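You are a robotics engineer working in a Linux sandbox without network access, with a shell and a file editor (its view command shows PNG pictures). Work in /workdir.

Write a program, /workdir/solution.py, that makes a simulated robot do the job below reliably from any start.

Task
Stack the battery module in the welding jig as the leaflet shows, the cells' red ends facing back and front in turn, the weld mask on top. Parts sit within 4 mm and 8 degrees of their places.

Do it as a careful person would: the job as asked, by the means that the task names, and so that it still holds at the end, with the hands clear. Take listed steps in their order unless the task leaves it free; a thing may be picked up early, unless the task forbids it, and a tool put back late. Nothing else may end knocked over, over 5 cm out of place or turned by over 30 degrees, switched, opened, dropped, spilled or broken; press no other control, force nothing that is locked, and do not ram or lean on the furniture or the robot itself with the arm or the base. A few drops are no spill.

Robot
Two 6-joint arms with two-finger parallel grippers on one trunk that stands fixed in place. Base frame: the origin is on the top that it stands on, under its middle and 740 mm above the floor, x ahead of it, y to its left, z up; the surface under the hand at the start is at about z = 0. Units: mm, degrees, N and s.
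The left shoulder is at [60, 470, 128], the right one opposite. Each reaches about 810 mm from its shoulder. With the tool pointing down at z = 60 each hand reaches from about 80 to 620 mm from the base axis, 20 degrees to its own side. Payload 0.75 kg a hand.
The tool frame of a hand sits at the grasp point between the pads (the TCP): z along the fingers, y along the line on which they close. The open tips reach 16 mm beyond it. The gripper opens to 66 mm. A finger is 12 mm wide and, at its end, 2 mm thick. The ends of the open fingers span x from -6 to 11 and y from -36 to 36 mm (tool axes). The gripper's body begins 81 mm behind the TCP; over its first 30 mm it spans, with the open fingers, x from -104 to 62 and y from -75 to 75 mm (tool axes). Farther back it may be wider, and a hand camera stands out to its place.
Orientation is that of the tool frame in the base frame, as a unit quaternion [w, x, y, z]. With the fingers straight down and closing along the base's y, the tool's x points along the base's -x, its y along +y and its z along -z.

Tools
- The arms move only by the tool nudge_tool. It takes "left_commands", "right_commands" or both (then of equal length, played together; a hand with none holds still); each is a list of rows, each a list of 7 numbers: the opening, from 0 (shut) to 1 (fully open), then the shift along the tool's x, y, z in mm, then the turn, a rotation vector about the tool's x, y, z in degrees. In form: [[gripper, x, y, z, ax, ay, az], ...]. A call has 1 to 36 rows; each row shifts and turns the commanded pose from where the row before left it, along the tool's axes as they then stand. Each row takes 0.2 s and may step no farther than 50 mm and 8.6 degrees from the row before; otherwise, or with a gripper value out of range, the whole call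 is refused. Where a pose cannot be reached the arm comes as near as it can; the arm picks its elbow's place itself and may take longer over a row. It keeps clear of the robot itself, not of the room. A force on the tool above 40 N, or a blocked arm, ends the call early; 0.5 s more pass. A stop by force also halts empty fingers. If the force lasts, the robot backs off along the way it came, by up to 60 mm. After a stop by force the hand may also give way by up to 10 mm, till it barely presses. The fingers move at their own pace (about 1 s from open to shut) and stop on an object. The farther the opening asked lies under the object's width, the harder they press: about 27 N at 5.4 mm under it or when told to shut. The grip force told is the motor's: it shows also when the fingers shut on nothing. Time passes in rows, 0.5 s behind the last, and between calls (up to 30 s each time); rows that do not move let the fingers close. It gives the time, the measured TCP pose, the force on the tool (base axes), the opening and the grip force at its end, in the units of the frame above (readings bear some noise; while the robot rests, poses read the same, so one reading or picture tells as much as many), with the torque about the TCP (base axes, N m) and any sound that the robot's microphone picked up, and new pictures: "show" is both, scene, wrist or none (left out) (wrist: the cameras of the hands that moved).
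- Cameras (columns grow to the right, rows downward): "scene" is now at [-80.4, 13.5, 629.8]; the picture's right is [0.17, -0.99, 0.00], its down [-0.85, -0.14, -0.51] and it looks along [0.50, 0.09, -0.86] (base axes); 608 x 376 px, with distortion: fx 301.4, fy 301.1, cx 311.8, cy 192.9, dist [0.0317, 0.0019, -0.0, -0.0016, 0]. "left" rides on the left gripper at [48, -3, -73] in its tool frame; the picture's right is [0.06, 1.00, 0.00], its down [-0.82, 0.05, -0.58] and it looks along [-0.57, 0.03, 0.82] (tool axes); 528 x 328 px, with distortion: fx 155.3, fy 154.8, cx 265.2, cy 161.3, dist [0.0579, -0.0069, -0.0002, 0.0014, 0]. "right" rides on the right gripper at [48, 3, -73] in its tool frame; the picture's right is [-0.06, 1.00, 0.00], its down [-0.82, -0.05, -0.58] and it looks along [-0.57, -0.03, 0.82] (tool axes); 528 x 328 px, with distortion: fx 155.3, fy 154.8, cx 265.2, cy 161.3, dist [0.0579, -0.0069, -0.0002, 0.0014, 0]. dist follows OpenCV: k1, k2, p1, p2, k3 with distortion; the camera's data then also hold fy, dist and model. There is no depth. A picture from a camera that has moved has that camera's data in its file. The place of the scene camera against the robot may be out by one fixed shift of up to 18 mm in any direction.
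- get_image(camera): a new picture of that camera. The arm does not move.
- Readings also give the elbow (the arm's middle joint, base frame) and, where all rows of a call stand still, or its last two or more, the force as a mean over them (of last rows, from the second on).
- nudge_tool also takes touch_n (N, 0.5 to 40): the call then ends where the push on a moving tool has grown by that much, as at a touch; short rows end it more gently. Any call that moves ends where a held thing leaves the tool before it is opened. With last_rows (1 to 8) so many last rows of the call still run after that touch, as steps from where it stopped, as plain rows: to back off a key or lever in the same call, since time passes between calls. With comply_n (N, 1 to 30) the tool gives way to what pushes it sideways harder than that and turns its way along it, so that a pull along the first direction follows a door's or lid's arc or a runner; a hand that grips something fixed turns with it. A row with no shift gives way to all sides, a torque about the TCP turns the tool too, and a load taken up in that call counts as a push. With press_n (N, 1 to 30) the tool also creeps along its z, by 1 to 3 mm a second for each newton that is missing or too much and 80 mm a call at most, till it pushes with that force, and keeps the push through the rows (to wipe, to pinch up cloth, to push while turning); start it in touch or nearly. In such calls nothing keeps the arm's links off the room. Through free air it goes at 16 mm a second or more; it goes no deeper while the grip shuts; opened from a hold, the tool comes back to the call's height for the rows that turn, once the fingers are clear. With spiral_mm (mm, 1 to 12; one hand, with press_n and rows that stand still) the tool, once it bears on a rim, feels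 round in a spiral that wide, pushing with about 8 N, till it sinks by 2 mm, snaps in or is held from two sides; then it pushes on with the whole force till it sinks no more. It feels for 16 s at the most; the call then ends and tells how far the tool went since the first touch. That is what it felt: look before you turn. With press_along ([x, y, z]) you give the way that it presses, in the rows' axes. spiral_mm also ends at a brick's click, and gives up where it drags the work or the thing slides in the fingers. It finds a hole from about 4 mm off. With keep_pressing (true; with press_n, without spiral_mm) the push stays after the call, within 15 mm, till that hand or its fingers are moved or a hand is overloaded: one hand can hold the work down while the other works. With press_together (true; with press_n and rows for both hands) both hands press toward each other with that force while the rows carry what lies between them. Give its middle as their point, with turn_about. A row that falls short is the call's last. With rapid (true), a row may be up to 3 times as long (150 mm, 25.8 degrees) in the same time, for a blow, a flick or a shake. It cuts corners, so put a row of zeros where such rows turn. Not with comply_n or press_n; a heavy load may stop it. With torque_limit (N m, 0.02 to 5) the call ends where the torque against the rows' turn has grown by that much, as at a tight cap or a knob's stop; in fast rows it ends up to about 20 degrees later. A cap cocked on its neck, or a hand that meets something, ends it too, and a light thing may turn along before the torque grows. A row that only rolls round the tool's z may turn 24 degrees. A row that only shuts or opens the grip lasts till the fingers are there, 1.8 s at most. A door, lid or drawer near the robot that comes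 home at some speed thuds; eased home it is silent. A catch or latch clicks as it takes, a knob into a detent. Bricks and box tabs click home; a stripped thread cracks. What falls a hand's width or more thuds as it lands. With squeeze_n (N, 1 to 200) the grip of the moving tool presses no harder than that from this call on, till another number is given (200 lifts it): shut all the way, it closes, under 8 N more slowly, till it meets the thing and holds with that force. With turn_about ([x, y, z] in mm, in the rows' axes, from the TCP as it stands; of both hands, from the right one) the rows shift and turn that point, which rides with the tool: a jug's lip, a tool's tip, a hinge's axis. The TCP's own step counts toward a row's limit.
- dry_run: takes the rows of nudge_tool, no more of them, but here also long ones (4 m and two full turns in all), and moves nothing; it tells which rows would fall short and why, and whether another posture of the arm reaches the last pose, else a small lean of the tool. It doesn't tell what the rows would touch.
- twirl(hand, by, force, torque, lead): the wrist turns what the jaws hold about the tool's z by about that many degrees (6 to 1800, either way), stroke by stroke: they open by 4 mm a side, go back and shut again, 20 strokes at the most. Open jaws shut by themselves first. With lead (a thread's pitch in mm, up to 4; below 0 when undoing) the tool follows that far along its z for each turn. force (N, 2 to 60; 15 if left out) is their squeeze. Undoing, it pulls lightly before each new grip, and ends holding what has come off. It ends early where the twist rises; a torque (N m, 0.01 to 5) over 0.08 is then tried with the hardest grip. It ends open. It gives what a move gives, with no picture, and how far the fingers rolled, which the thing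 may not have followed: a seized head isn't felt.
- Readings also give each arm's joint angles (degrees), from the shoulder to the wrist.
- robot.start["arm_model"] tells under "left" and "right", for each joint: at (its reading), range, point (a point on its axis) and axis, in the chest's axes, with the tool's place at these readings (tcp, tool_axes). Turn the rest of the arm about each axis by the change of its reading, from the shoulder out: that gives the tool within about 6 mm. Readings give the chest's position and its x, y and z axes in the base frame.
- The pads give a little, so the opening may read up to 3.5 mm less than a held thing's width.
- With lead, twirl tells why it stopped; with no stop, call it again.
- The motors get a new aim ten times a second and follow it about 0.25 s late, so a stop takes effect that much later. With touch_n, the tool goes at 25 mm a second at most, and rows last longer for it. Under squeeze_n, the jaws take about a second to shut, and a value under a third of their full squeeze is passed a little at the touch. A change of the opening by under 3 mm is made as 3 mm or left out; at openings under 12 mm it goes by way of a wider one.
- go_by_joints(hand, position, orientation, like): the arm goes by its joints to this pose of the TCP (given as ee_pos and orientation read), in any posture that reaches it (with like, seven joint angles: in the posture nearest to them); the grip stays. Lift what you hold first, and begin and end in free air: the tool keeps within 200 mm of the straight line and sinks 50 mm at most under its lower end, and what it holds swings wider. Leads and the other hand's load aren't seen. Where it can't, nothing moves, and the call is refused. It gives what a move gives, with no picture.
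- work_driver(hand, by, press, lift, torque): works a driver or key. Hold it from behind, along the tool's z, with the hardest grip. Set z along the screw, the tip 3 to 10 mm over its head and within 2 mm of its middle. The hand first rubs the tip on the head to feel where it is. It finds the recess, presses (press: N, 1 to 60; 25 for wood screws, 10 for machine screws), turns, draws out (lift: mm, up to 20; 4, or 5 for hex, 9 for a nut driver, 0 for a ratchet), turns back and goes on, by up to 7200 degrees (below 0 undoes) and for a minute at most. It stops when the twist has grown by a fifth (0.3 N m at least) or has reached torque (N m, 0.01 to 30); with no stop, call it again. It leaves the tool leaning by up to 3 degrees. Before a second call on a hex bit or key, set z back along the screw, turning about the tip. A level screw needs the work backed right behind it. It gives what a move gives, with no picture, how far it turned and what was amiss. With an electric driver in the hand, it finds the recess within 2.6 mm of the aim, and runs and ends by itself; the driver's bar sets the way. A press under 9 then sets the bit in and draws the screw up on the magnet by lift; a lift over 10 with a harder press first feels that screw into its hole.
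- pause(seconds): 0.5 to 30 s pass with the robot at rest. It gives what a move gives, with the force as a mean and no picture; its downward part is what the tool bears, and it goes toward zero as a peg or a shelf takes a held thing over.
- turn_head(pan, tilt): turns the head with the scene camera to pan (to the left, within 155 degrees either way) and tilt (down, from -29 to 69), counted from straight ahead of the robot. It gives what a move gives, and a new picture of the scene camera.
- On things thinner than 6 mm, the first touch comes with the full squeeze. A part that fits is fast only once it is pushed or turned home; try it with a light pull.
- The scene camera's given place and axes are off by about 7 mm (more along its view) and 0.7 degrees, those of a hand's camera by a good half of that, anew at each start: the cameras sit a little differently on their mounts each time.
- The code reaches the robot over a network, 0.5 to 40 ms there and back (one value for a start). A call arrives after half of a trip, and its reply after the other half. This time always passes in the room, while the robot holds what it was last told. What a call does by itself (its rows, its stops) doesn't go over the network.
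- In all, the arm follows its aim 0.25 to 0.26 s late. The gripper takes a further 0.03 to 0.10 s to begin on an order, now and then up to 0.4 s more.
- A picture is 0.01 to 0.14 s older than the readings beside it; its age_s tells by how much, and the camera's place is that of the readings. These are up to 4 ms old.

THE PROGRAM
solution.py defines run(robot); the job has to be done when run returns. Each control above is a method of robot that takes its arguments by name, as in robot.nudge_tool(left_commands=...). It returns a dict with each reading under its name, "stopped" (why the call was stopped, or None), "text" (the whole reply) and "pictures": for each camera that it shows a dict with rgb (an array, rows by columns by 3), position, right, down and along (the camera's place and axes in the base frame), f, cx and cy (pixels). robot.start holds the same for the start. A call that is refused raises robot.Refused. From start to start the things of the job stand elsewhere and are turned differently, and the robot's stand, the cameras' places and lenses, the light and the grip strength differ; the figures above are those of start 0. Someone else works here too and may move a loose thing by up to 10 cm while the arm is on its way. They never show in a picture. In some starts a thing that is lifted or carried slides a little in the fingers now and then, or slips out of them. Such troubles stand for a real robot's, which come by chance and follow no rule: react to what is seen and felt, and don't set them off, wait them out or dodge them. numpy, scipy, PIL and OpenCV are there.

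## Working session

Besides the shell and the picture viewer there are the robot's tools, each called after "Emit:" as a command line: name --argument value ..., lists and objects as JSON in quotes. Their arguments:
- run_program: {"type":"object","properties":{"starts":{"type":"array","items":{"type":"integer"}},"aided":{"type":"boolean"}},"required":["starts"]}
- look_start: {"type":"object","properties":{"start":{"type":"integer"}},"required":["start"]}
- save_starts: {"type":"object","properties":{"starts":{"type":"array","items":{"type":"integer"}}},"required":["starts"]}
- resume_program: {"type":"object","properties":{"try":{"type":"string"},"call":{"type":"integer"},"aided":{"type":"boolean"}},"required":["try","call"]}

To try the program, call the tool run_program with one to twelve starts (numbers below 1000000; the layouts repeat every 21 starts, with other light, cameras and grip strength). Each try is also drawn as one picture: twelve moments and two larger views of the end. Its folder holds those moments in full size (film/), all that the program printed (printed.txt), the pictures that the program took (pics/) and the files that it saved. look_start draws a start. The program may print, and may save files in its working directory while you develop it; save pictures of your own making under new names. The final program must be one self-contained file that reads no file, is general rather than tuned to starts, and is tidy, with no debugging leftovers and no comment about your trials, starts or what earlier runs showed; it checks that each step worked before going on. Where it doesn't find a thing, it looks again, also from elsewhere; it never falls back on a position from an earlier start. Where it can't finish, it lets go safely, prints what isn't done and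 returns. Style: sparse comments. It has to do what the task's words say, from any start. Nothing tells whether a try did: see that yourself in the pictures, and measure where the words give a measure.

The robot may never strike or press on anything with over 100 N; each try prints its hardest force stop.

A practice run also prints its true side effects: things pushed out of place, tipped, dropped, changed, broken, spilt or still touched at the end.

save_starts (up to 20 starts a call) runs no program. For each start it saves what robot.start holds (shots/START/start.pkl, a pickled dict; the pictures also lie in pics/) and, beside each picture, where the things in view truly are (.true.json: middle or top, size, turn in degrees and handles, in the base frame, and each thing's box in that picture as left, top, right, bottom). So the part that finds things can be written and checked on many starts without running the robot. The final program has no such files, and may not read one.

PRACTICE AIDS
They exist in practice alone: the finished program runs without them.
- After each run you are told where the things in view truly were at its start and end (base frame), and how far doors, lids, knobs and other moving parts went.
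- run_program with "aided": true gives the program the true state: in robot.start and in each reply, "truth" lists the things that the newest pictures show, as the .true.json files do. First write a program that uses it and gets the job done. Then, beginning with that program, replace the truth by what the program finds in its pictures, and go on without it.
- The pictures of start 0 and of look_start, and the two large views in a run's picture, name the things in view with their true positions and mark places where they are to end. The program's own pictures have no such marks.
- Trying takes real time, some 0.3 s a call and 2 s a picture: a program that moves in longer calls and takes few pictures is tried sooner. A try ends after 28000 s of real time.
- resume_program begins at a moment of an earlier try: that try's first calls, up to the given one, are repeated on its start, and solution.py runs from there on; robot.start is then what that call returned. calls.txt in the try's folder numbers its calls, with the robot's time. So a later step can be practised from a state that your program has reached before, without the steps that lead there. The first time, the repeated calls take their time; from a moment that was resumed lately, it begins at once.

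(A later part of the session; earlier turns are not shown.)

```bash
cd /workdir; cat src/d_models.py src/e_kin.py
```

```text
# ---------------------------------------------------------------- the things of the job
# Each is modelled as it lies in the jig: x to the back, y to the left, z up from its underside.

PITCH, PIN_Y, STUD_X = 32.3, 113.05, 18.0
FLOOR, WALL_TOP, POST_TOP, PIN_TOP = 12.0, 70.6, 120.0, 160.0
BAYS = PITCH * np.arange(2.5, -3, -1)
SLOTS = PITCH * np.arange(2, -3, -1)
TRAY_SPOTS = [(x, y) for x in (-52, 52) for y in (-62, 0, 62)]
RACK_SPOTS = [(0, y) for y in (-72, -36, 0, 36, 72)]
DOWN = np.diag([-1.0, 1, -1])
TIPS = np.array([5, 0, 16.0])
PADS = pose(TIPS - [0, 0, 4])


class Grip:
    """A way to hold a shape: the tool's pose T in its frame, and the fingers' openings.

    A skew grip comes in askew, at the pose `approach`, and lets the closing fingers turn the part."""

    def __init__(self, T, cost, skew, thick, gap, release):
        tips = pose(apply(T, TIPS))
        self.T, self.approach = T, tips @ pose(R=T[:3, :3] @ rot(skew)) @ pose(-TIPS)
        self.cost, self.skew, self.thick, self.gap, self.release = cost, norm(skew), thick, gap, release
        self.least = max(thick - 4.5, .6)


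def grips(closing, tips, leans, spots=(0,), cost=0, skews=((0, 0, 0),), **openings):
    return [Grip(pose([0, spot, tips + 5 * abs(np.sin(lean * RAD))], rot([0, 0, closing + flip]) @ rot([0, -lean, 0]) @ DOWN) @ pose(-TIPS),
                 cost + abs(lean) / 8 + abs(spot) / 20 + norm(skew) / 3, skew, **openings)
            for lean in leans for flip in (0, 180) for spot in spots for skew in skews]


def jig_shape():
    s = Shape()
    inner, slot, groove, post = 28.9, 2.25, 33.8, 96.3
    s.block(-54.4, 54.4, -150, 150, 0, FLOOR, step=5, bevel=.8)
    for e in (-1, 1):
        s.block(-40, 40, e * post, e * 125.5, FLOOR, POST_TOP, step=4, bevel=.8)
        s.rod(0, e * PIN_Y, POST_TOP + 3, PIN_TOP - 7, 3.95, DARK)
        s.solid(-2.8, 2.8, e * PIN_Y - 2.8, e * PIN_Y + 2.8, POST_TOP, PIN_TOP)
        s.line((e * 40, -post, WALL_TOP), (e * 40, post, WALL_TOP), (e, 0, 1), step=4)
        s.solid(e * groove, e * 40, -post, post, FLOOR, WALL_TOP)
        s.line((-inner, e * post, FLOOR), (inner, e * post, FLOOR), (0, e, 0), BRIGHT, step=4)
        for y0, y1 in zip([*(SLOTS + slot), -post], [post, *(SLOTS - slot)]):
            s.solid(e * inner, e * 40, y0, y1, FLOOR, WALL_TOP)
            s.line((e * inner, y0, WALL_TOP), (e * inner, y1, WALL_TOP), (-e, 0, 1))
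        for y in SLOTS:
            for o in (-1, 1):
                a = (e * inner, y + o * slot, WALL_TOP)
                s.line(a, (e * groove, *a[1:]), (0, -o, 0), BRIGHT, trim=1.2)
                s.line(a, (*a[:2], FLOOR + 8), (0, -o, 0), BRIGHT, step=5)
            s.line((e * groove, y - slot, WALL_TOP), (e * groove, y + slot, WALL_TOP), (-e, 0, 0), BRIGHT)
    return s.done()


def plate_shape():
    s = Shape(2.5)
    s.solid(-33, 33, -1.5, 1.5, 0, 102)
    for e in (-1, 1):
        for o in (-1, 1):
            s.line((e * 33, o * 1.5, 0), (e * 33, o * 1.5, 102), (e, o, 0), bevel=.5)
            s.line((-33, o * 1.5, 51 + 51 * e), (33, o * 1.5, 51 + 51 * e), (0, o, e), bevel=.5)
            s.line((e * 33, -.3, 51 + 51 * o), (e * 33, .3, 51 + 51 * o), (e, 0, o), WARM if o < 0 else ANY, weight=6)
    s.mark((-27, -10, 10, 27), [0], 99, 'yellow', .6)
    s.mark((-25, 0, 25), [0], 55, 'yellow', .4)
    s.mark((-42, 42), [0], 102, 'yellow', -.3)
    s.mark((-20, 20), (-9, 9), 102, 'yellow', -.3)
    openings = dict(leans=(0, 10, 20, -10), thick=3, gap=20, release=13)
    return s.done(period=180, grips=grips(0, 69, **openings) + grips(0, 80, cost=3, **openings))


def cell_shape():
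    s = Shape()
    s.block(-28, 28, -13.8, 13.8, 0, 108.6, foot=True, bevel=2, trim=3)
    s.rect(10, 26.1, -11.75, 11.75, 108.8, RED)
    for x in (-STUD_X, STUD_X):
        s.ring(x, 0, 113.2, 6.6, BRIGHT, n=18)
        s.solid(x - 2.2, x + 2.2, -2.2, 2.2, 108, 120)
    s.ring(0, 0, 109, 4.1, BRIGHT, n=10)
    s.mark((12, 24), (-10, 10), 108, 'red', .6)
    s.mark((-24, -12), (-10, 10), 108, 'dark', .25)
    s.mark((-STUD_X, 0), [0], 110, 'dark', -.25)
    s.mark((-20, 20), [0], 30, 'blue', .3)
    openings = dict(leans=(0, 10, 18), spots=(-1.5, 1.5), thick=56, gap=66, release=66)
    return s.done(grips=[g for tips, cost in ((77, 0), (83, 2), (90, 4)) for g in grips(90, tips, cost=cost, **openings)])


def carrier_shape():
    s = Shape()
    s.solid(-30, 30, -124.6, 124.6, 0, 3)
    s.rect(-30, 30, -124.6, 124.6, 3, WARM, step=5)
    s.block(-5.1, 5.1, -102, 102, 3, 12.8, step=6)
    for e in (-1, 1):
        s.ring(0, e * PIN_Y, 3, 4.2, WARM, True, 10)
        s.ring(-STUD_X, e * PIN_Y, 4, 6.7, WARM, True, 12)
        s.block(8.5, 28.1, e * 103.7, e * 122.5, 3, 7.6, DARK if e > 0 else RED)
        s.mark((14, 22), (e * 109, e * 117), 7, 'dark' if e > 0 else 'red', .15)
        for y in BAYS:
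            s.ring(e * STUD_X, y, 3, 8.25, WARM, True)
    for k, y in enumerate(SLOTS):
        e = 1 if k % 2 else -1
        s.block(e * 5.1, e * 29.3, y - 1.1, y + 1.1, 3, 9.2)
    s.mark((-22, 0, 22), (-97, *SLOTS, 97), 4, 'orange', .7)
    s.mark((-39, 39), np.linspace(-110, 110, 6), 3, 'orange', -.5)
    s.mark((-15, 15), (-134, 134), 3, 'orange', -.3)
    return s.done(grips=grips(90, 5, (0, 10, 20, 28, -10, -20), (-14, 14), thick=10.2, gap=26, release=16.5))


def mask_shape():
    s = Shape()
    s.solid(-29.2, 29.2, -124.6, 124.6, 16.4, 20.4)
    s.rect(-29.2, 29.2, -124.6, 124.6, 20.4, WARM, step=5)
    s.block(-6.7, 6.7, -29.5, 29.5, 20.4, 43.5, DARK, bevel=2)
    for e in (-1, 1):
        s.ring(0, e * PIN_Y, 20.4, 3.9, WARM, True, 10)
        s.solid(e * 12, e * 24, -87, 87, 0, 16.4)
        for y in BAYS:
            s.ring(e * STUD_X, y, 20.4, 4.05, WARM, True, 10)
    s.mark((-22, 0, 22), (-117, -97, -65, 65, 97, 117), 20.4, 'yellow', .8)
    s.mark([0], (-20, 0, 20), 40, 'dark', .2)
    s.mark((-39, 39), np.linspace(-110, 110, 6), 20.4, 'yellow', -.5)
    s.mark((-15, 15), (-134, 134), 20.4, 'yellow', -.3)
    return s.done(period=180, grips=grips(90, 26, (0, 10, 20, 28, -10, -20), (0, -12, 12), thick=13.4, gap=36, release=26))


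def link_shape(knob=None):
    s = Shape(1.5)
    metal = WARM if knob else ANY
    s.solid(-7.4, 7.4, -24, 24, 0, 2)
    s.rect(-7.4, 7.4, -24, 24, 1.8, metal, trim=1)
    s.block(-7.4, 7.4, -5, 5, 2, 15, {'dark': DARK, 'red': RED, None: ANY}[knob], trim=1, bevel=.5)
    for e in (-1, 1):
        s.ring(0, e * PITCH / 2, 1.8, 4.25, metal, True)
    if knob:
        s.mark((-5, 5), (-21, -11, 11, 21), 2, 'orange', .7)
        s.mark((-3, 3), [0], 12, knob, .5)
        s.mark((-22, 22), (-16, 16), 2, 'orange', -.8)
        s.mark([0], (-36, 36), 2, 'orange', -.4)
    else:
        s.mark((-4, 4), (-19, -10, 10, 19), 2, 'busy', .7)
        s.mark((-4, 4), [0], 10, 'busy', .3)
        s.mark((-26, 26), (-20, 0, 20), 2, 'busy', -.5)
        s.mark((-6, 6), (-50, -38, 38, 50), 2, 'busy', -.7)
        s.mark([0], (-10, 0, 10), 4, 'orange', -1)
    leans, skews = (0, 10, 20, 30, -10, -20, -30), [(roll, 0, yaw) for roll in (0, -12, 12) for yaw in (0, -22, 22)]
    return s.done(period=180, grips=grips(0, 5, leans, skews=skews, thick=10, gap=24, release=16)
                  + grips(90, 7, leans, cost=4, skews=skews, thick=14.8, gap=30, release=20))


def tray_shape():
    s = Shape(5)
    s.block(-92, 92, -92, 92, 0, 20, DARK, foot=True, bevel=1)
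    s.mark((-85, 0, 85), (-85, 85), 18, 'dark', .3)
    s.mark((-102, 102), (-70, 0, 70), 10, 'dark', -.2)
    s.mark((-70, 0, 70), (-102, 102), 10, 'dark', -.2)
    for x, y in TRAY_SPOTS:
        s.mark((x - 18, x + 18), [y], 45, 'blue', .08)
        s.mark((x + 13, x + 23), (y - 9, y + 9), 113, 'red', .1)
    return s.done(holds=('cell', TRAY_SPOTS, 5))


def rack_shape():
    s = Shape(4)
    s.block(-40, 40, -92, 92, 0, 30, DARK, foot=True, bevel=.5)
    s.mark((-36, 36), (-86, -54, -18, 18, 54, 86), 12, 'dark', .3)
    s.mark((-50, 50), (-70, 0, 70), 5, 'dark', -.2)
    s.mark((-25, 25), (-102, 102), 5, 'dark', -.2)
    for x, y in RACK_SPOTS:
        s.mark((-28, 0, 28), [y], 103, 'yellow', .1)
        s.mark((-28, 28), [y], 40, 'yellow', .06)
        s.mark((-42, 42), [y], 112, 'yellow', -.05)
    return s.done(period=180, holds=('plate', RACK_SPOTS, 6))


def leaflet_shape():
    s = Shape(8)
    slope = np.tan(30 * RAD)
    s.line((0, -211, 5), (0, 211, 5), (-1, 0, 0), BRIGHT)
    for e in (-1, 1):
        s.line((0, e * 211, 5), (250 * slope, e * 211, 255), (0, e, 0), BRIGHT)
    for z in range(0, 280, 20):
        s.solid(z * slope - 3, 200, -214, 214, z, z + 20)
    for z in (12, 80, 160):
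        s.mark([z * slope], np.linspace(-203, 203, 12), z, 'paper', .33)
        s.mark([z * slope], (-222, 222), z, 'paper', -.15)
    s.mark([-12], np.linspace(-200, 200, 12), 0, 'paper', -.5)
    return s.done(hollow=True)


def stand_shape():
    s = Shape()
    drums = [(0, 0, 49, 38), (0, 0, 32, 100)] + [(60, y, r, z) for y in (-470, 470) for r, z in ((110, 12), (66, 80), (50, 160))]
    for x, y, r, z in drums:
        for a, b in ((r, .42 * r), (.42 * r, r), (.76 * r, .76 * r)):
            s.solid(x - a, x + a, y - b, y + b, 0, z)
    for z in range(100, 500, 80):
        s.solid(-.2 * z - 10, 36 - .2 * z, -18, 18, z, z + 80)
    for y in (-470, 470):
        s.solid(-150, 60, y - 55, y + 55, 0, 80)
    return s.done()


SHAPES = {'jig': jig_shape(), 'plate': plate_shape(), 'cell': cell_shape(), 'carrier': carrier_shape(), 'mask': mask_shape(),
          'link': link_shape(), 'black link': link_shape('dark'), 'red link': link_shape('red'),
          'tray': tray_shape(), 'rack': rack_shape(), 'leaflet': leaflet_shape(), 'stand': stand_shape()}


# ---------------------------------------------------------------- kinematics and estimation

JOINTS = [0, 1, 3, 4, 5, 6]


class Chain:
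    """The six moving joints of an arm."""

    def __init__(self, model, chest):
        self.zero = np.array(model['at'], float)[JOINTS]
        self.point = np.array(model['point'], float)[JOINTS] + chest
        self.axis = np.array(model['axis'], float)[JOINTS]
        self.axis /= norm(self.axis, 1)[:, None]
        self.low, self.high = np.array(model['range'], float)[JOINTS].T + [[3], [-3]]
        self.tool = pose(np.array(model['tcp']) + chest, rigid(np.array(model['tool_axes']).T))
        self.wrist = apply(inv(self.tool), self.point[4])
        self.span = .992 * (norm(self.point[2] - self.point[1]) + norm(self.point[4] - self.point[2]))

    def links(self, q):
        R, t, axes, points = np.eye(3), np.zeros(3), [], []
        for a, p, d in zip(self.axis, self.point, q - self.zero):
            axes.append(R @ a)
            points.append(R @ p + t)
            turn = rot(a * d)
            t, R = t + R @ (p - turn @ p), R @ turn
        return np.array(axes), np.array(points), pose(t, R) @ self.tool

    def fk(self, q):
        return self.links(q)[2]

    def jacobian(self, q):
        axes, points, T = self.links(q)
        return T, np.c_[np.cross(axes, T[:3, 3] - points) @ T[:3, :3] * RAD, axes @ T[:3, :3]].T

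    def torque(self, q):
        """Torque of the arm's own weight about each joint."""
        axes, points, T = self.links(q)
        tau = np.zeros(6)
        for n, centre, weight in ((2, points[1:3].mean(0), 8), (3, points[[2, 4]].mean(0), 7.5), (6, apply(T, [-10, 0, -120]), 9)):
            tau[:n] += (axes * np.cross(centre - points, [0, 0, -weight / 1000])).sum(1)[:n]
        return tau

    def solve(self, T, q):
        scale = np.array([1, 1, 1, 3, 3, 3.0])
        for _ in range(25):
            here, J = self.jacobian(q)
            miss = untwist(inv(here) @ T) * scale
            if np.abs(miss).max() < 2e-3:
                return q
            J = J * scale[:, None]
            step = np.linalg.solve(J.T @ J + .01 * np.eye(6), J.T @ miss)
            q = q + step * min(1, 25 / np.abs(step).max())

    def ik(self, T, near=None):
        """Joints for the pose T, elbow up and not stretched out, or None."""
        wrist = apply(T, self.wrist) - self.point[1]
        if norm(wrist) > self.span:
            return None
        if near is None:
            near = np.array([self.zero[0], 5, 70, 0, 95, 0.0])
            here = self.fk(near)[:3, 3] - self.point[1]
            near[0] += self.axis[0, 2] * wrap(np.degrees(np.arctan2(wrist[1], wrist[0]) - np.arctan2(here[1], here[0])))
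            here, J = self.jacobian(near)
            near[5] = J[5, 5] * yaw_of(inv(here) @ T)
        q = self.solve(T, near)
        return q if q is not None and self.allows(q) else None

    def allows(self, q):
        return (q > self.low).all() and (q < self.high).all() and q[2] > 14 and q[4] > 20


class Belief:
    """One Gaussian estimate of all poses and of the errors of arms and cameras."""

    def __init__(self):
        self.value, self.slot, self.cov = {}, {}, np.zeros((0, 0))

    def __getitem__(self, key):
        return self.value[key]

    def set(self, key, value, cov):
        if key not in self.slot:
            self.slot[key] = slice(len(self.cov), len(self.cov) + 6)
            self.cov = np.pad(self.cov, (0, 6))
        s = self.slot[key]
        self.cov[s], self.cov[:, s] = 0, 0
        self.value[key], self.cov[s, s] = value, cov

    def loosen(self, key, cov):
        s = self.slot[key]
        self.cov[s, s] += cov

    def fade(self, key, keep, cov):
        s = self.slot[key]
        self.value[key] = self.value[key] * keep
        self.cov[s] *= keep
        self.cov[:, s] *= keep
        self.cov[s, s] += (1 - keep ** 2) * cov

    def matrix(self, terms):
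        H = np.zeros((6, len(self.cov)))
        for key, block in terms:
            H[:, self.slot[key]] += block
        return H

    def update(self, H, before, change, after):
        """A fit has moved the quantity H x by `change` and its covariance from `before` to `after`."""
        K = self.cov @ H.T @ np.linalg.inv(before)
        self.cov -= K @ (before - after) @ K.T
        self.cov = (self.cov + self.cov.T) / 2
        dx = K @ change
        for key, s in self.slot.items():
            v = self.value[key]
            self.value[key] = v @ twist(dx[s]) if v.ndim == 2 else v + dx[s]
```

```bash
cd /workdir; cat src/f_arm.py src/g_world.py
```

```text
# ---------------------------------------------------------------- arms and head

MOUNT = {'left': pose([48, -3, -72.5], rot([-28.0, -26.4, 83.63])), 'right': pose([48, 3, -73], rot([-26.85, -28.5, 90.22]))}
SLACK = spread([.5, .5, .6, .2, .2, .15])
OPEN = 66.0
BAND = np.array([.27, .75, .2, .1, .08, .28])
FINGER_OUTLINE = np.array([[10, 1.5, 15.9], [10, 0, 16.6], [-.2, -.6, 15], [-22.6, 5.5, -51.5], [-22, 70, -55],
                           [20, 70, -45], [21.5, 36, -35], [19.8, 23.4, -34.4]])


class Trouble(Exception):
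    """A step did not go as planned."""


class Missing(Trouble):
    def __init__(self, thing):
        super().__init__(f'the {thing.kind} is not where it should be')
        self.thing = thing


def finger_shape(width):
    s = Shape(2.0)
    for e in (-1, 1):
        for a, b, out, step in (((10, 1.5, 15.9), (18.4, 20.1, -26.8), (1, 0, 0), 2), ((8, -.1, 16.3), (1.8, -.4, 15.3), (0, 0, 1), 1),
                                ((.6, -.4, 16.1), (-20.3, 4.9, -44.8), (-1, 0, 0), 2), ((6.2, 7.4, -55.2), (17.9, 7.65, -55.1), (0, 0, 1), 1),
                                ((12.4, 6.3, -43.9), (20.2, 7.3, -52.3), (-1, 0, 0), 1), ((8.5, 5.5, -29.9), (11.2, 5.9, -41.6), (-1, 0, 0), 1)):
            a, b = ((np.array(p) + [0, width / 2, 0]) * [1, e, 1] for p in (a, b))
            s.line(a, b, out, DARK, trim=1, step=step)
    return s.done()


def hand_balls(width):
    """Fingers, camera, body and wrist as balls (x, y, z, radius) in the tool's frame."""
    balls = [(x, e * (width / 2 + y), 16 - u, 0) for u in range(0, 53, 4) for e in (-1, 1)
             for x in np.linspace(-.335 * u, 10 + .195 * u, 3) for y in np.linspace(.09 * u, 2 + .43 * u, 2 + u // 20)]
    balls += [(x, e * (width / 2 + 17), z, 12) for x in (-12, 10) for z in (-48, -62, -76) for e in (-1, 1)]
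    balls += [(52, y, -78, 16) for y in (-12, 12)]
    balls += [(x, y, z, 13) for x in np.linspace(-91, 49, 8) for y in np.linspace(-62, 62, 7) for z in (-94, -112)]
    balls += [(x, y, -135, 22) for x in (-18, 18) for y in (-85, -60, 60, 85)]
    return np.array(balls + [(0, 0, -150, 55), (0, 0, -205, 50)], float)


class Arm:
    """An arm with its camera. Its poses are the readings, corrected by what the camera has shown."""

    def __init__(self, robot, hand, belief):
        self.robot, self.hand, self.belief = robot, hand, belief
        self.chain = Chain(robot.start['arm_model'][hand], np.array(robot.start['chest position'], float))
        self.shoulder = self.chain.point[1]
        self.offset, self.flex, self.slack, self.mount = ((hand, k) for k in ('offset', 'flex', 'slack', 'mount'))
        belief.set(self.mount, MOUNT[hand], spread([2.5, 2.5, 4, .3, .3, .3]))
        belief.set(self.offset, np.zeros(6), spread([1, 1, 1.3, 2.2, 2, 2.2]))
        belief.set(self.flex, np.array([0, 0, 0, .3, .4, .4]), spread([0, .04, .08, .3, .3, .3]))
        belief.set(self.slack, np.zeros(6), SLACK)
        self.read(robot.start)
        self.pictured, self.opening, self.parked, self.touching = self.q, OPEN, False, False
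        self.held = self.grip = None
        # A sliding joint trails its command by its band of friction, on the side it came from.
        self.band, self.side, self.command = BAND.copy(), np.zeros(6), self.q

    def read(self, reply):
        w, x, y, z = reply[self.hand + '_orientation']
        T = pose(reply[self.hand + '_ee_pos'], Rotation.from_quat([x, y, z, w]).as_matrix())
        q = np.array(reply[self.hand + '_joint angles'], float)[JOINTS]
        T[:3, :3] = rigid(T[:3, :3] + self.chain.fk(q)[:3, :3])
        fine = self.chain.solve(T, q)
        self.q = q if fine is None else fine
        self.width = reply[self.hand + '_gripper_width']

    def error(self, q):
        return self.belief[self.offset] + self.belief[self.flex] * self.chain.torque(q)

    def tool(self, q=None):
        q = self.q if q is None else q
        return self.chain.fk(q + self.error(q)) @ twist(self.belief[self.slack])

    def joints_for(self, T, near=None):
        q = self.chain.ik(T @ inv(twist(self.belief[self.slack])), near)
        if q is not None:
            q = q - self.error(q - self.belief[self.offset])
            return q if (q > self.chain.low - 1).all() and (q < self.chain.high + 1).all() and q[2] > 13 else None

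    def view(self, pic):
        view = View(pic)
        view.call = len(CALLS)  #dev
        view.source, view.q, view.width, view.mount = self, self.q, self.width, self.belief[self.mount]
        way = untwist(inv(self.chain.fk(self.pictured)) @ self.chain.fk(self.q))
        self.belief.fade(self.slack, np.exp(-norm(way[:3]) / 250 - norm(way[3:]) / 90 - .01), SLACK)
        self.pictured = self.q
        for e in (-1, 1):
            X = (FINGER_OUTLINE + [0, self.width / 2, 0]) * [1, e, 1]
            X = np.concatenate([np.linspace(a, b, 12) for a, b in zip(X, np.roll(X, -1, 0))])
            uv = view.project(apply(inv(view.mount), X))
            cv2.fillPoly(view.hidden, [np.round(uv).astype(np.int32)], 1)
        view.hidden = cv2.dilate(view.hidden, np.ones((5, 5)))
        view.hidden[int(view.c[1] + .3 * view.f[1]):] = 1
        view.T = self.camera(view)[0]
        return view

    def camera(self, view):
        """The camera's pose, and how it hangs on the estimated errors."""
        J = self.chain.jacobian(view.q + self.error(view.q))[1]
        A = adjoint(inv(self.belief[self.mount]))
        return self.tool(view.q) @ self.belief[self.mount], [
            (self.offset, A @ J), (self.flex, A @ J * self.chain.torque(view.q)), (self.slack, A), (self.mount, np.eye(6))]

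    def send(self, commands, **options):
        poses = [self.chain.fk(q) for q in (self.command, *commands)]
        rows = [[self.opening / OPEN, *map(float, untwist(inv(a) @ b))] for a, b in zip(poses, poses[1:])]
        for i in range(0, len(rows), 36):
            try:
                reply = self.robot.nudge_tool(**{self.hand + '_commands': rows[i:i + 36]}, **options)
            except self.robot.Refused as refusal:
                raise Trouble(f'a move was refused: {refusal}')
            self.read(reply)
            self.command = commands[min(i + 36, len(rows)) - 1]
            note_arm(self)  #dev
            why = reply['stopped'] or next((key for key in reply if 'out of reach' in key), None)
            if why:
                self.command, self.side = self.q, np.zeros(6)
                raise Trouble(f'the {self.hand} arm stopped: {why}')
        return reply

    def look(self):
        return self.view(self.send([self.command], show='wrist')['pictures'][self.hand])

    def set_opening(self, opening):
        self.opening = opening
        self.send([self.command] * 2)

    def aim(self):
        return self.command - self.side * self.band

    def follow(self, path):
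        """Moves through joint positions, a row for each, leading each joint by its friction."""
        commands, last = [], self.aim()
        for q in path:
            moved = np.abs(q - last) > .04
            self.side, last = np.where(moved, np.sign(q - last), self.side), np.where(moved, q, last)
            commands.append(q + self.side * self.band)
        self.send(commands)

    def rebase(self):
        """In free air, what lies between command and arm is sag; moves then count from where the arm is."""
        if not self.touching:
            self.command = self.q + self.side * self.band

    def travel(self, nodes, speed=30.0):
        """Moves through the nodes at up to `speed` mm a row, starting and ending gently."""
        self.rebase()
        fine = [self.aim()]
        for q in nodes:
            fine += list(np.linspace(fine[-1], q, int(np.abs(q - fine[-1]).max() / 2) + 2)[1:])
        fine, poses = np.array(fine), [self.chain.fk(q) for q in fine]
        steps = np.array([untwist(inv(a) @ b) for a, b in zip(poses, poses[1:])])
        rows = np.r_[0, np.cumsum(np.maximum(norm(steps[:, :3], 1) / speed, norm(steps[:, 3:], 1) / (.2 * speed)) + 1e-9)]
        pace = np.ones(1)
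        while pace.sum() < rows[-1]:
            k = np.arange(len(pace) + 1)
            pace = np.minimum(1, np.minimum(.3 + .35 * k, .15 + .3 * k[::-1]))
        at = np.cumsum(pace) / pace.sum() * rows[-1]
        self.follow(np.array([np.interp(at, rows, column) for column in fine.T]).T)

    def line(self, start, goal):
        """Joint positions along the straight line between two poses."""
        shift, turn = goal[:3, 3] - start[:3, 3], rotvec(goal[:3, :3] @ start[:3, :3].T)
        nodes = [self.q]
        for s in np.linspace(0, 1, int(norm(shift) / 8 + norm(turn) / 4) + 2)[1:]:
            nodes.append(self.joints_for(pose(start[:3, 3] + s * shift, rot(s * turn) @ start[:3, :3]), nodes[-1]))
            if nodes[-1] is None:
                raise Trouble('a pose is out of reach')
        return nodes[1:]

    def move(self, goal, speed=14.0):
        self.travel(self.line(self.tool(self.aim() if self.touching else self.q), goal), speed)

    def miss(self, goal, point):
        here = self.tool()
        return np.r_[apply(goal, point) - apply(here, point), rotvec(goal[:3, :3] @ here[:3, :3].T)]

    def effect(self, point):
        """How the joints shift a point of the tool and turn it, in the base's axes."""
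        T, J = self.chain.jacobian(self.q + self.error(self.q))
        return np.kron(np.eye(2), T[:3, :3]) @ adjoint(pose(-np.asarray(point))) @ J

    def settle(self, goal, point=TIPS, across=.6, height=1.2, turn=.7, tries=8):
        """Brings a point of the tool to its place in the goal pose, always coming down on it with the shoulder."""
        limit = np.array([across, across, height, turn, turn, turn])
        self.rebase()
        for attempt in range(tries):
            miss, J = self.miss(goal, point) / limit, self.effect(point) / limit[:, None]
            note('    try', attempt, miss * limit)  #dev
            if np.abs(miss).max() < 1:
                return True
            best = np.inf
            for used in ([1, 2, 4], [0, 1, 2, 4], [1, 2, 4, 5], [0, 1, 2, 4, 5], [0, 1, 2, 3, 4, 5], [0], [5], [0, 5], [0, 3, 5]):
                dq = np.zeros(6)
                dq[used] = np.linalg.lstsq(J[:, used], miss, rcond=None)[0]
                cost = (np.maximum(np.abs(miss - J @ dq) - .5, 0) ** 2).sum() + .03 * len(used) + .1 * (3 in used)
                if cost < best:
                    best, step = cost, dq * (.7 if attempt else 1)
            before, side, aim = self.q, self.side, self.aim() + step
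            hop = np.array([0, .55, 0, 0, 0, 0]) if step[1] and step[1] < .4 else 0
            self.follow([aim - hop] * 2 + [aim - hop / 2, aim] if np.any(hop) else np.linspace(self.aim(), aim, 3)[1:])
            self.band += .15 * (step - self.q + before) * self.side * (self.side * side < 0) * [1, 1, 0, 0, 0, 1]
            self.band = np.clip(self.band, .5 * BAND, 1.5 * BAND)
        return np.abs(self.miss(goal, point) / limit).max() < 1

    def plunge(self, depth, point):
        """A short, quick move straight down, with no joint turning back."""
        J = self.effect(point)
        step = np.linalg.solve(J, [0, 0, -depth, 0, 0, 0])
        least = .035 * depth
        if step[1] < least:
            step[:] = 0
            step[1] = least
            step[[2, 4]] = np.linalg.lstsq(J[:3, [2, 4]], [0, 0, -depth] - least * J[:3, 1], rcond=None)[0]
        self.touching = True
        self.follow([self.aim() + step])

    def relax(self):
        """Takes the command back to where the arm is, so that it presses on nothing."""
        self.side, self.touching = np.zeros(6), False
        self.send(np.linspace(self.command, self.q, 4)[1:])


class Head:
    def __init__(self, robot, belief):
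        self.robot, self.belief = robot, belief

    def look(self, pan=0.0, tilt=58.0):
        view = View(self.robot.turn_head(pan=pan, tilt=tilt)['pictures']['scene'])
        self.belief.set(self, view.T, spread([10, 10, 12, .6, .6, .6]))
        view.source = self
        view.call = len(CALLS)  #dev
        return view

    def camera(self, view):
        return self.belief[self], [(self, np.eye(6))]


# ---------------------------------------------------------------- what is where

AREA = (-60, 650, -650, 650)
NOISE = spread([.15, .15, .25, .1, .1, .08])
SURE = np.zeros((6, 6))
ROUGH = [8, 8, .5, .2, .2, 4]
LINKS = ('link', 'black link', 'red link')


def shifted(view, fit, pads):
    """The best fit among poses to which a held thing may have moved."""
    moves = [(slide, 0) for slide in range(-6, 19, 4)] + [(slide, swing) for slide in (-5, 0) for swing in (-15, -10, -5, 5, 10, 15)]
    guesses = [fit.guess @ pads @ pose(R=rot([0, swing, 0])) @ inv(pads) @ pose([0, 0, -slide]) for slide, swing in moves]
    return hunt(view, fit.shape, guesses, fit.prior + spread([.7, .2, 1.3, .3, 1.5, .3], pads), fit.others, Fit.evidence)


class Thing:
    """Its pose is kept in the frame of the arm that holds it, else of the base it rests in, else of the robot."""

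    def __init__(self, kind, base=None):
        self.kind, self.shape = kind, SHAPES[kind]
        self.holder, self.base, self.place, self.haunts, self.failed = None, base, None, [], []
        self.lost = self.done = False


class World:
    def __init__(self, robot):
        self.belief = Belief()
        self.arms = [Arm(robot, hand, self.belief) for hand in ('left', 'right')]
        self.head = Head(robot, self.belief)
        self.things = []
        self.add('stand', np.eye(4), np.zeros(6))

    def add(self, kind, T=None, sigmas=ROUGH, base=None):
        thing = Thing(kind, base)
        self.things.append(thing)
        self.locate(thing, np.eye(4) if T is None else T, sigmas, base)
        thing.lost = T is None
        return thing

    def locate(self, thing, T, sigmas, base=None):
        thing.base, thing.lost = base, False
        self.belief.set(thing, T, spread(sigmas))

    def known(self):
        return [t for t in self.things if not t.lost and not (t.base and t.base.lost)]

    def where(self, thing):
        T = self.belief[thing]
        return thing.holder.tool() @ T if thing.holder else self.belief[thing.base] @ T if thing.base else T

    def in_the_way(self, view, thing, T):
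        """The other things that may hide a thing at pose T in the camera's frame, in that frame."""
        def extent(shape, pose_):
            X = apply(pose_, shape.corners.reshape(-1, 3))
            return (X[:, :2] / np.maximum(X[:, 2:], 1)).min(0), (X[:, :2] / np.maximum(X[:, 2:], 1)).max(0)
        low, high = extent(thing.shape, T)
        found = []
        for other in self.things:
            if other is not thing and other.holder in (None, view.source) and (other in self.known() or other.base is thing):
                To = T @ self.belief[other] if other.base is thing else inv(view.T) @ self.where(other)
                a, b = extent(other.shape, To)
                if (a < high + .1).all() and (b > low - .1).all():
                    found.append((other.shape, To))
        return found

    def match(self, view, thing, doubt=SURE, shape=None):
        """The fit of a thing where it is expected, with some added doubt."""
        belief, source = self.belief, view.source
        C, terms = (belief[source.mount], [(source.mount, np.eye(6))]) if thing.holder else source.camera(view)
        T = inv(C) @ (belief[thing] if thing.holder else self.where(thing))
        terms = [(key, -adjoint(inv(T)) @ block) for key, block in terms] + [(thing, np.eye(6))]
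        H = belief.matrix(terms + ([(thing.base, adjoint(inv(belief[thing])))] if thing.base else []))
        others = () if shape else self.in_the_way(view, thing, T)
        return H, Fit(view, shape or thing.shape, T, H @ belief.cov @ H.T + doubt + NOISE, others)

    def see(self, view, thing, need=.42, doubt=SURE, shape=None):
        """Whether the thing is where it is expected; if so, all estimates learn from it."""
        H, fit = self.match(view, thing, doubt, shape)
        note_fit(view, thing, fit)  #dev
        if fit.score < need or fit.seen < 8:
            return False
        self.belief.loosen(thing, doubt)
        self.belief.update(H, fit.prior, untwist(inv(fit.guess) @ fit.T), fit.cov)
        view.T = view.source.camera(view)[0]
        return True

    def see_held(self, view, thing):
        """Sees how a thing sits in the fingers, allowing that it has slid or swung round the pads."""
        pads = inv(self.belief[thing]) @ PADS
        steady = spread([.3, .05, .3, .05, .4, .1], pads)
        near = self.match(view, thing, steady)[1]
        far = shifted(view, near, pads)
        if far and far.score > max(near.score + .04, .4) and far.evidence() > near.evidence() + .07 * near.seen:
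            note('  shifted', thing.kind, near.score, far.score, untwist(inv(pads) @ inv(near.guess) @ far.T @ pads))  #dev
            T = view.mount @ far.T
            self.belief.set(thing, T, spread([1, .4, 1, .6, 1.2, .6], inv(T) @ PADS))
        return self.see(view, thing, .35, steady)

    def see_fingers(self, view):
        fingers = Thing('stand')
        fingers.holder = view.source
        self.belief.set(fingers, np.eye(4), np.zeros((6, 6)))
        hidden, view.hidden = view.hidden, np.zeros_like(view.hidden)
        found = self.see(view, fingers, .4, shape=finger_shape(view.width))
        view.hidden = hidden
        return found

    def uncovered(self, view, grow=2):
        """Where the picture shows none of the things that are known."""
        cover = np.zeros((view.h, view.w), np.uint8)
        for thing in self.known():
            for box in apply(inv(view.T) @ self.where(thing), thing.shape.corners):
                X = np.concatenate([np.linspace(box[a], box[a | bit], 8) for a in range(8) for bit in (1, 2, 4) if not a & bit])
                X = X[X[:, 2] > 10]
                if len(X) > 2:
                    cv2.fillConvexPoly(cover, cv2.convexHull(np.round(view.project(X)).astype(np.int32)), 1)
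        return 1 - np.maximum(cv2.dilate(cover, np.ones((2 * grow + 1,) * 2)), view.hidden).astype(np.float32)

    def marks(self, thing):
        """The coloured marks of a thing; of a holder, with the parts that are still in it."""
        inside = [self.belief[t][:2, 3] for t in self.things if t.base is thing]
        return [m for m in thing.shape.marks if not thing.shape.holds or m[2] <= thing.shape.top
                or any(abs(m[1] - y) < 16 and abs(m[0] - x) < 45 for x, y in inside)]

    def leads(self, view, thing, area=AREA, count=1):
        """Where on the table the picture suggests a lost thing, with scores."""
        yaws = range(0, thing.shape.period, 15 if thing.kind in LINKS else 4)
        return sweep(view, self.marks(thing), area, yaws, self.uncovered(view), count)

    def confirm(self, view, thing, T):
        """Takes a lost thing as found if a hand's picture shows its edges and colours near pose T."""
        turns = (-24, -12, 0, 12, 24) if thing.kind in LINKS else (0,)
        guesses = [inv(view.T) @ T @ pose(yaw=turn) for turn in turns]
        fit = hunt(view, thing.shape, guesses, spread([4, 4, 1.5, .5, .5, 4]), self.in_the_way(view, thing, guesses[len(turns) // 2]))
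        if fit is None:
            return False
        T = flat(view.T @ fit.T, 0)
        note('  confirm', thing.kind, fit.score, fit.seen, likeness(view, self.marks(thing), T), untwist(T))  #dev
        if fit.score < .42 or fit.seen < 55 or likeness(view, self.marks(thing), T) < .35:
            return False
        self.locate(thing, T, [2, 2, .5, .3, .3, 2])
        thing.lost = not self.see(view, thing, .36)
        return not thing.lost


class Room:
    """The boxes that a hand and its load must keep clear of."""

    def __init__(self, world, without=()):
        things = [t for t in world.known() if not t.holder and t not in without]
        frames = np.array([world.where(t) @ pose(box.mean(0)) for t in things for box in t.shape.boxes])
        self.half = np.concatenate([t.shape.boxes[:, 1] - t.shape.boxes[:, 0] for t in things]) / 2
        self.centre, self.axes, self.size = frames[:, :3, 3], frames[:, :3, :3], norm(self.half, 1)

    def clearance(self, T, balls, floor=True):
        X = apply(T, balls[:, :3])
        low, high = X.min(0) - 45, X.max(0) + 45
        near = norm(self.centre - np.clip(self.centre, low, high), 1) < self.size
        gap = (X[:, 2] - balls[:, 3]).min() if floor else 40.0
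        if near.any():
            axes = self.axes[near].transpose(2, 0, 1)
            local = (axes @ X.T - (axes * self.centre[near]).sum(2, keepdims=True)).astype(np.float32)
            d = np.abs(local) - self.half[near].T[:, :, None].astype(np.float32)
            gap = min(gap, (np.sqrt((np.maximum(d, 0) ** 2).sum(0)) + np.minimum(d.max(0), 0) - balls[:, 3]).min())
        return min(gap, 40.0)


def shape_balls(shape, T=np.eye(4)):
    """Points all over a shape at pose T."""
    X = [np.stack(np.meshgrid(*(np.linspace(a, b, int((b - a) / 12) + 2) for a, b in box.T)), -1).reshape(-1, 3) for box in shape.boxes]
    X = apply(T, np.concatenate(X))
    return np.c_[X, np.zeros(len(X))]


def route(arm, goal, room, balls):
    """A short way in joint space from the arm's place to the goal that keeps well clear of everything."""
    error = arm.error(goal)

    def gap(q):
        return room.clearance(arm.chain.fk(q + error), balls)

    nodes, least = [arm.q, goal], min(7, gap(arm.q) - 1.5, gap(goal) - 1.5)
    for q in (arm.q, goal):
        T = arm.tool(q)
        inward = np.r_[arm.shoulder[:2] - T[:2, 3], 0]
        shifts = [(0, 0, z) for z in (40, 90, 150)] + [(x, 0, z) for x in (-90, 90) for z in (10, 70)]
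        shifts += [inward / norm(inward) * r + [0, 0, z] for r, z in ((40, 40), (70, 0), (70, 90), (140, 60), (140, 140), (-70, 90))]
        nodes += [n for n in (arm.joints_for(pose(s) @ T, q) for s in shifts) if n is not None]
        nodes.append(np.array([q[0], -5, 74, 0, 111, q[5]]))
    scatter = np.random.default_rng(0).normal(size=(30, 6)) * [12, 12, 16, 0, 12, 0]
    for more in ((), [*(arm.q + scatter), *(goal + scatter)]):
        nodes += [q for q in more if arm.chain.allows(q) and gap(q) > 25]
        way = shortest(nodes, [arm.chain.fk(q)[:3, 3] for q in nodes], gap, least)
        if way:
            return way
    raise Trouble('there is no clear way')


def shortest(nodes, places, gap, least):
    """The cheapest way from the first node to the second, with a toll on narrow gaps."""
    def length(i, j):
        return max(norm(places[i] - places[j]), 2.5 * np.abs(nodes[i] - nodes[j]).max())

    def toll(i, j):
        n, total = int(length(i, j) / 12) + 1, 0.0
        for k in sorted(range(1, n + 1), key=lambda k: (k * .618) % 1):
            room = gap(nodes[i] + (nodes[j] - nodes[i]) * k / n)
            if room < least:
                return np.inf
            total += max(0, 30 - room) ** 2 / 6
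        return total

    queue, came = [(0.0, 0.0, 0, 0, True)], {}
    while queue:
        guess, cost, i, j, checked = heapq.heappop(queue)
        if j in came or guess == np.inf:
            continue
        if not checked:
            extra = toll(i, j)
            heapq.heappush(queue, (guess + extra, cost + extra, i, j, True))
            continue
        came[j] = i
        if j == 1:
            way = [1]
            while came[way[-1]]:
                way.append(came[way[-1]])
            return [nodes[k] for k in reversed(way)]
        for k in set(range(len(nodes))) - set(came):
            c = cost + length(j, k) + 15
            heapq.heappush(queue, (c + length(k, 1), c, j, k, False))
```

```bash
cd /workdir; cat src/h_rig.py
```

```text
# ---------------------------------------------------------------- moving about and finding things

class Rig:
    """The robot in its surroundings."""

    def __init__(self, robot):
        self.robot = robot
        self.world = World(robot)
        self.belief, self.arms = self.world.belief, self.world.arms
        self.jig = None

    def balls(self, arm):
        if arm.held:
            return np.r_[hand_balls(arm.width), shape_balls(arm.held.shape, self.belief[arm.held])]
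        return hand_balls(max(arm.width, arm.opening))

    def drive(self, arm, T):
        q = arm.joints_for(T)
        if q is None:
            raise Trouble('a pose is out of reach')
        arm.travel(route(arm, q, Room(self.world), self.balls(arm)))

    def park(self, arm):
        if not arm.parked:
            self.drive(arm, pose([330, arm.shoulder[1], 320], rot([0, -10, 0]) @ DOWN))
            arm.parked = True

    def go(self, arm, T):
        for other in self.arms:
            if other is not arm:
                self.park(other)
        arm.parked = False
        self.drive(arm, T)

    def vantage(self, arm, point, heading, slant, distances, margin=35):
        """A pose in free air from which the hand's camera sees the point, or None."""
        room, balls, turn = Room(self.world), self.balls(arm), rot([0, 0, heading])
        for distance in distances:
            for lean in (slant - 10, slant - 20, slant):
                T = pose(point + turn @ rot([0, -slant, 0]) @ [0, 0, distance], turn @ rot([0, -lean, 0]) @ DOWN)
                T = T @ pose(-MOUNT[arm.hand][:3, 3])
                q = arm.joints_for(T)
                if q is not None and q[2] > 25 and room.clearance(T, balls) > margin:
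                    return T

    def overview(self, pan=0.0, tilt=58.0):
        for arm in self.arms:
            self.park(arm)
        view = self.world.head.look(pan, tilt)
        if self.jig:
            self.world.see(view, self.jig, .25)
        return view

    def close_view(self, point, distances):
        """A hand's picture of a point on the table, or None."""
        around = apply(pose(point), [(x, y, 3) for x in (-20, 20) for y in (-20, 20)])
        ways = []
        for arm in (a for a in self.arms if not a.held):
            way = point[:2] - arm.shoulder[:2]
            for turn in (0, 45, -45, 90, -90, 140, -140):
                for slant in (0, -15, 15, 30, 45):
                    T = self.vantage(arm, point, np.degrees(np.arctan2(way[1], way[0])) + turn, slant, distances, 25)
                    if T is not None:
                        eye = apply(T, MOUNT[arm.hand][:3, 3])
                        hidden = sum(blocked(apply(inv(B), eye), apply(inv(B), around), t.shape.boxes).sum()
                                     for t in self.world.known() for B in [self.world.where(t)])
                        ways.append((norm(eye - point) + 60 * hidden + abs(turn) / 6 + abs(slant) / 2 + norm(way) / 20, arm, T))
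                if ways and min(w[0] for w in ways) < distances[0] + 45:
                    break
        if not ways:
            return None
        _, arm, T = min(ways, key=lambda w: w[0])
        self.go(arm, T)
        return arm.look()

    def survey(self):
        world = self.world
        for arm in self.arms:
            world.see_fingers(arm.view(self.robot.start['pictures'][arm.hand]))
        for pan, tilt in ((0, 58), (10, 50), (-10, 66)):
            view = self.overview(pan, tilt)
            guesses = [inv(view.T) @ pose([x, y, 0]) for x in range(140, 321, 60) for y in range(-120, 121, 60)]
            fit = hunt(view, SHAPES['jig'], guesses, spread([13, 13, 4, .5, .5, 2.5]))
            note('jig', fit.score, fit.seen)  #dev
            if fit and fit.score > .25:
                break
        else:
            raise Trouble('the jig was not found')
        self.jig = world.add('jig', flat(view.T @ fit.T, 0), [15, 15, .3, .05, .05, 3])
        world.see(view, self.jig, .25)
        T = sweep(view, SHAPES['leaflet'].marks, (350, 650, -350, 350), range(-20, 21, 3))[0][1]
        world.see(view, world.add('leaflet', T, [10, 14, .5, .2, .2, 3]), .35)
        for kind in ('tray', 'rack', 'carrier', 'mask'):
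            thing = world.add(kind)
            if thing.shape.holds:
                part, spots, z = thing.shape.holds
                for x, y in spots:
                    world.add(part, pose([x, y, z]), [1.2, 1.2, .5, .7, .7, 1.5], thing)
            score, T = sweep(view, thing.shape.marks, AREA, range(0, thing.shape.period, 4))[0]
            note('sweep', kind, score, untwist(T))  #dev
            if score > .25:
                world.locate(thing, T, ROUGH)
                world.see(view, thing, .3)
        for kind in ('link',) * 4 + LINKS:
            world.add(kind)
        for arm in self.arms:
            self.calibrate(arm)
        self.search([t for t in world.things if t.lost])

    def calibrate(self, arm):
        """Learns the errors of an arm's joints from views of the jig."""
        side, seen = np.sign(arm.shoulder[1]), 0
        for heading, slant in ((-80, 38), (-140, 28), (-60, 12), (0, 35), (60, 5)):
            point = apply(self.belief[self.jig], [0, side * 50, 50])
            T = self.vantage(arm, point, side * heading, slant, (250, 280, 310))
            if T is not None:
                self.go(arm, T)
                seen += self.world.see(arm.look(), self.jig)
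        note('offsets', arm.hand, seen, self.belief[arm.offset], untwist(self.belief[self.jig]))  #dev
        if not seen:
            raise Trouble(f'the {arm.hand} hand does not see the jig')

    def views(self, near):
        """Pictures to search in: of the place `near`, from the head, then from the hands all over the table."""
        if near is not None:
            yield self.close_view(np.r_[near[:2], 0], (240, 280))
        yield self.overview()
        jig = self.belief[self.jig][:2, 3]
        behind = [self.world.where(t)[:2, 3] * (1 + 130 / norm(self.world.where(t)[:2, 3])) for t in self.world.known() if t.shape.holds]
        for point in [jig + [125, 70], jig + [125, -70], *behind, *((x, y) for y in (-480, -240, 0, 240, 480) for x in (520, 300, 80))]:
            if Room(self.world).clearance(pose([*point, 10]), np.zeros((1, 4)), floor=False) > 0:
                yield self.close_view(np.r_[point, 0], (230, 270, 320))
        yield self.overview(15, 50)
        yield self.overview(-15, 50)

    def search(self, things, near=None):
        """Looks till these things are all known."""
        world, tried = self.world, []
        views = self.views(near)
        while any(t.lost for t in things):
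            view = next(views, False)
            if view is False:
                return
            kinds = {t.kind: t for t in things if t.lost and view}
            leads = [(score, kind, T) for kind, t in kinds.items() for score, T in world.leads(view, t, count=7 if kind == 'link' else 2)]
            note('leads', *(f'{k} {s:.2f} {T[:2, 3]}' for s, k, T in leads if s > .1))  #dev
            for score, kind, T in sorted(leads, key=lambda lead: -lead[0]):
                thing = next((t for t in things if t.lost and t.kind == kind), None)
                taken = [world.where(t)[:2, 3] for t in world.known() if t.kind in LINKS] + [p for k, p in tried if k == kind]
                if thing and score > .22 and all(norm(T[:2, 3] - p) > 25 for p in taken):
                    tried.append((kind, T[:2, 3]))
                    self.inspect(thing, T)

    def inspect(self, thing, T):
        view = self.close_view(T[:3, 3], (150, 180, 210, 250) if thing.kind in LINKS else (240, 280, 320))
        x, y = T[:2, 3]
        leads = self.world.leads(view, thing, (x - 40, x + 40, y - 40, y + 40), 2) if view else ()
        return any(score > .15 and self.world.confirm(view, thing, T) for score, T in leads)
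```

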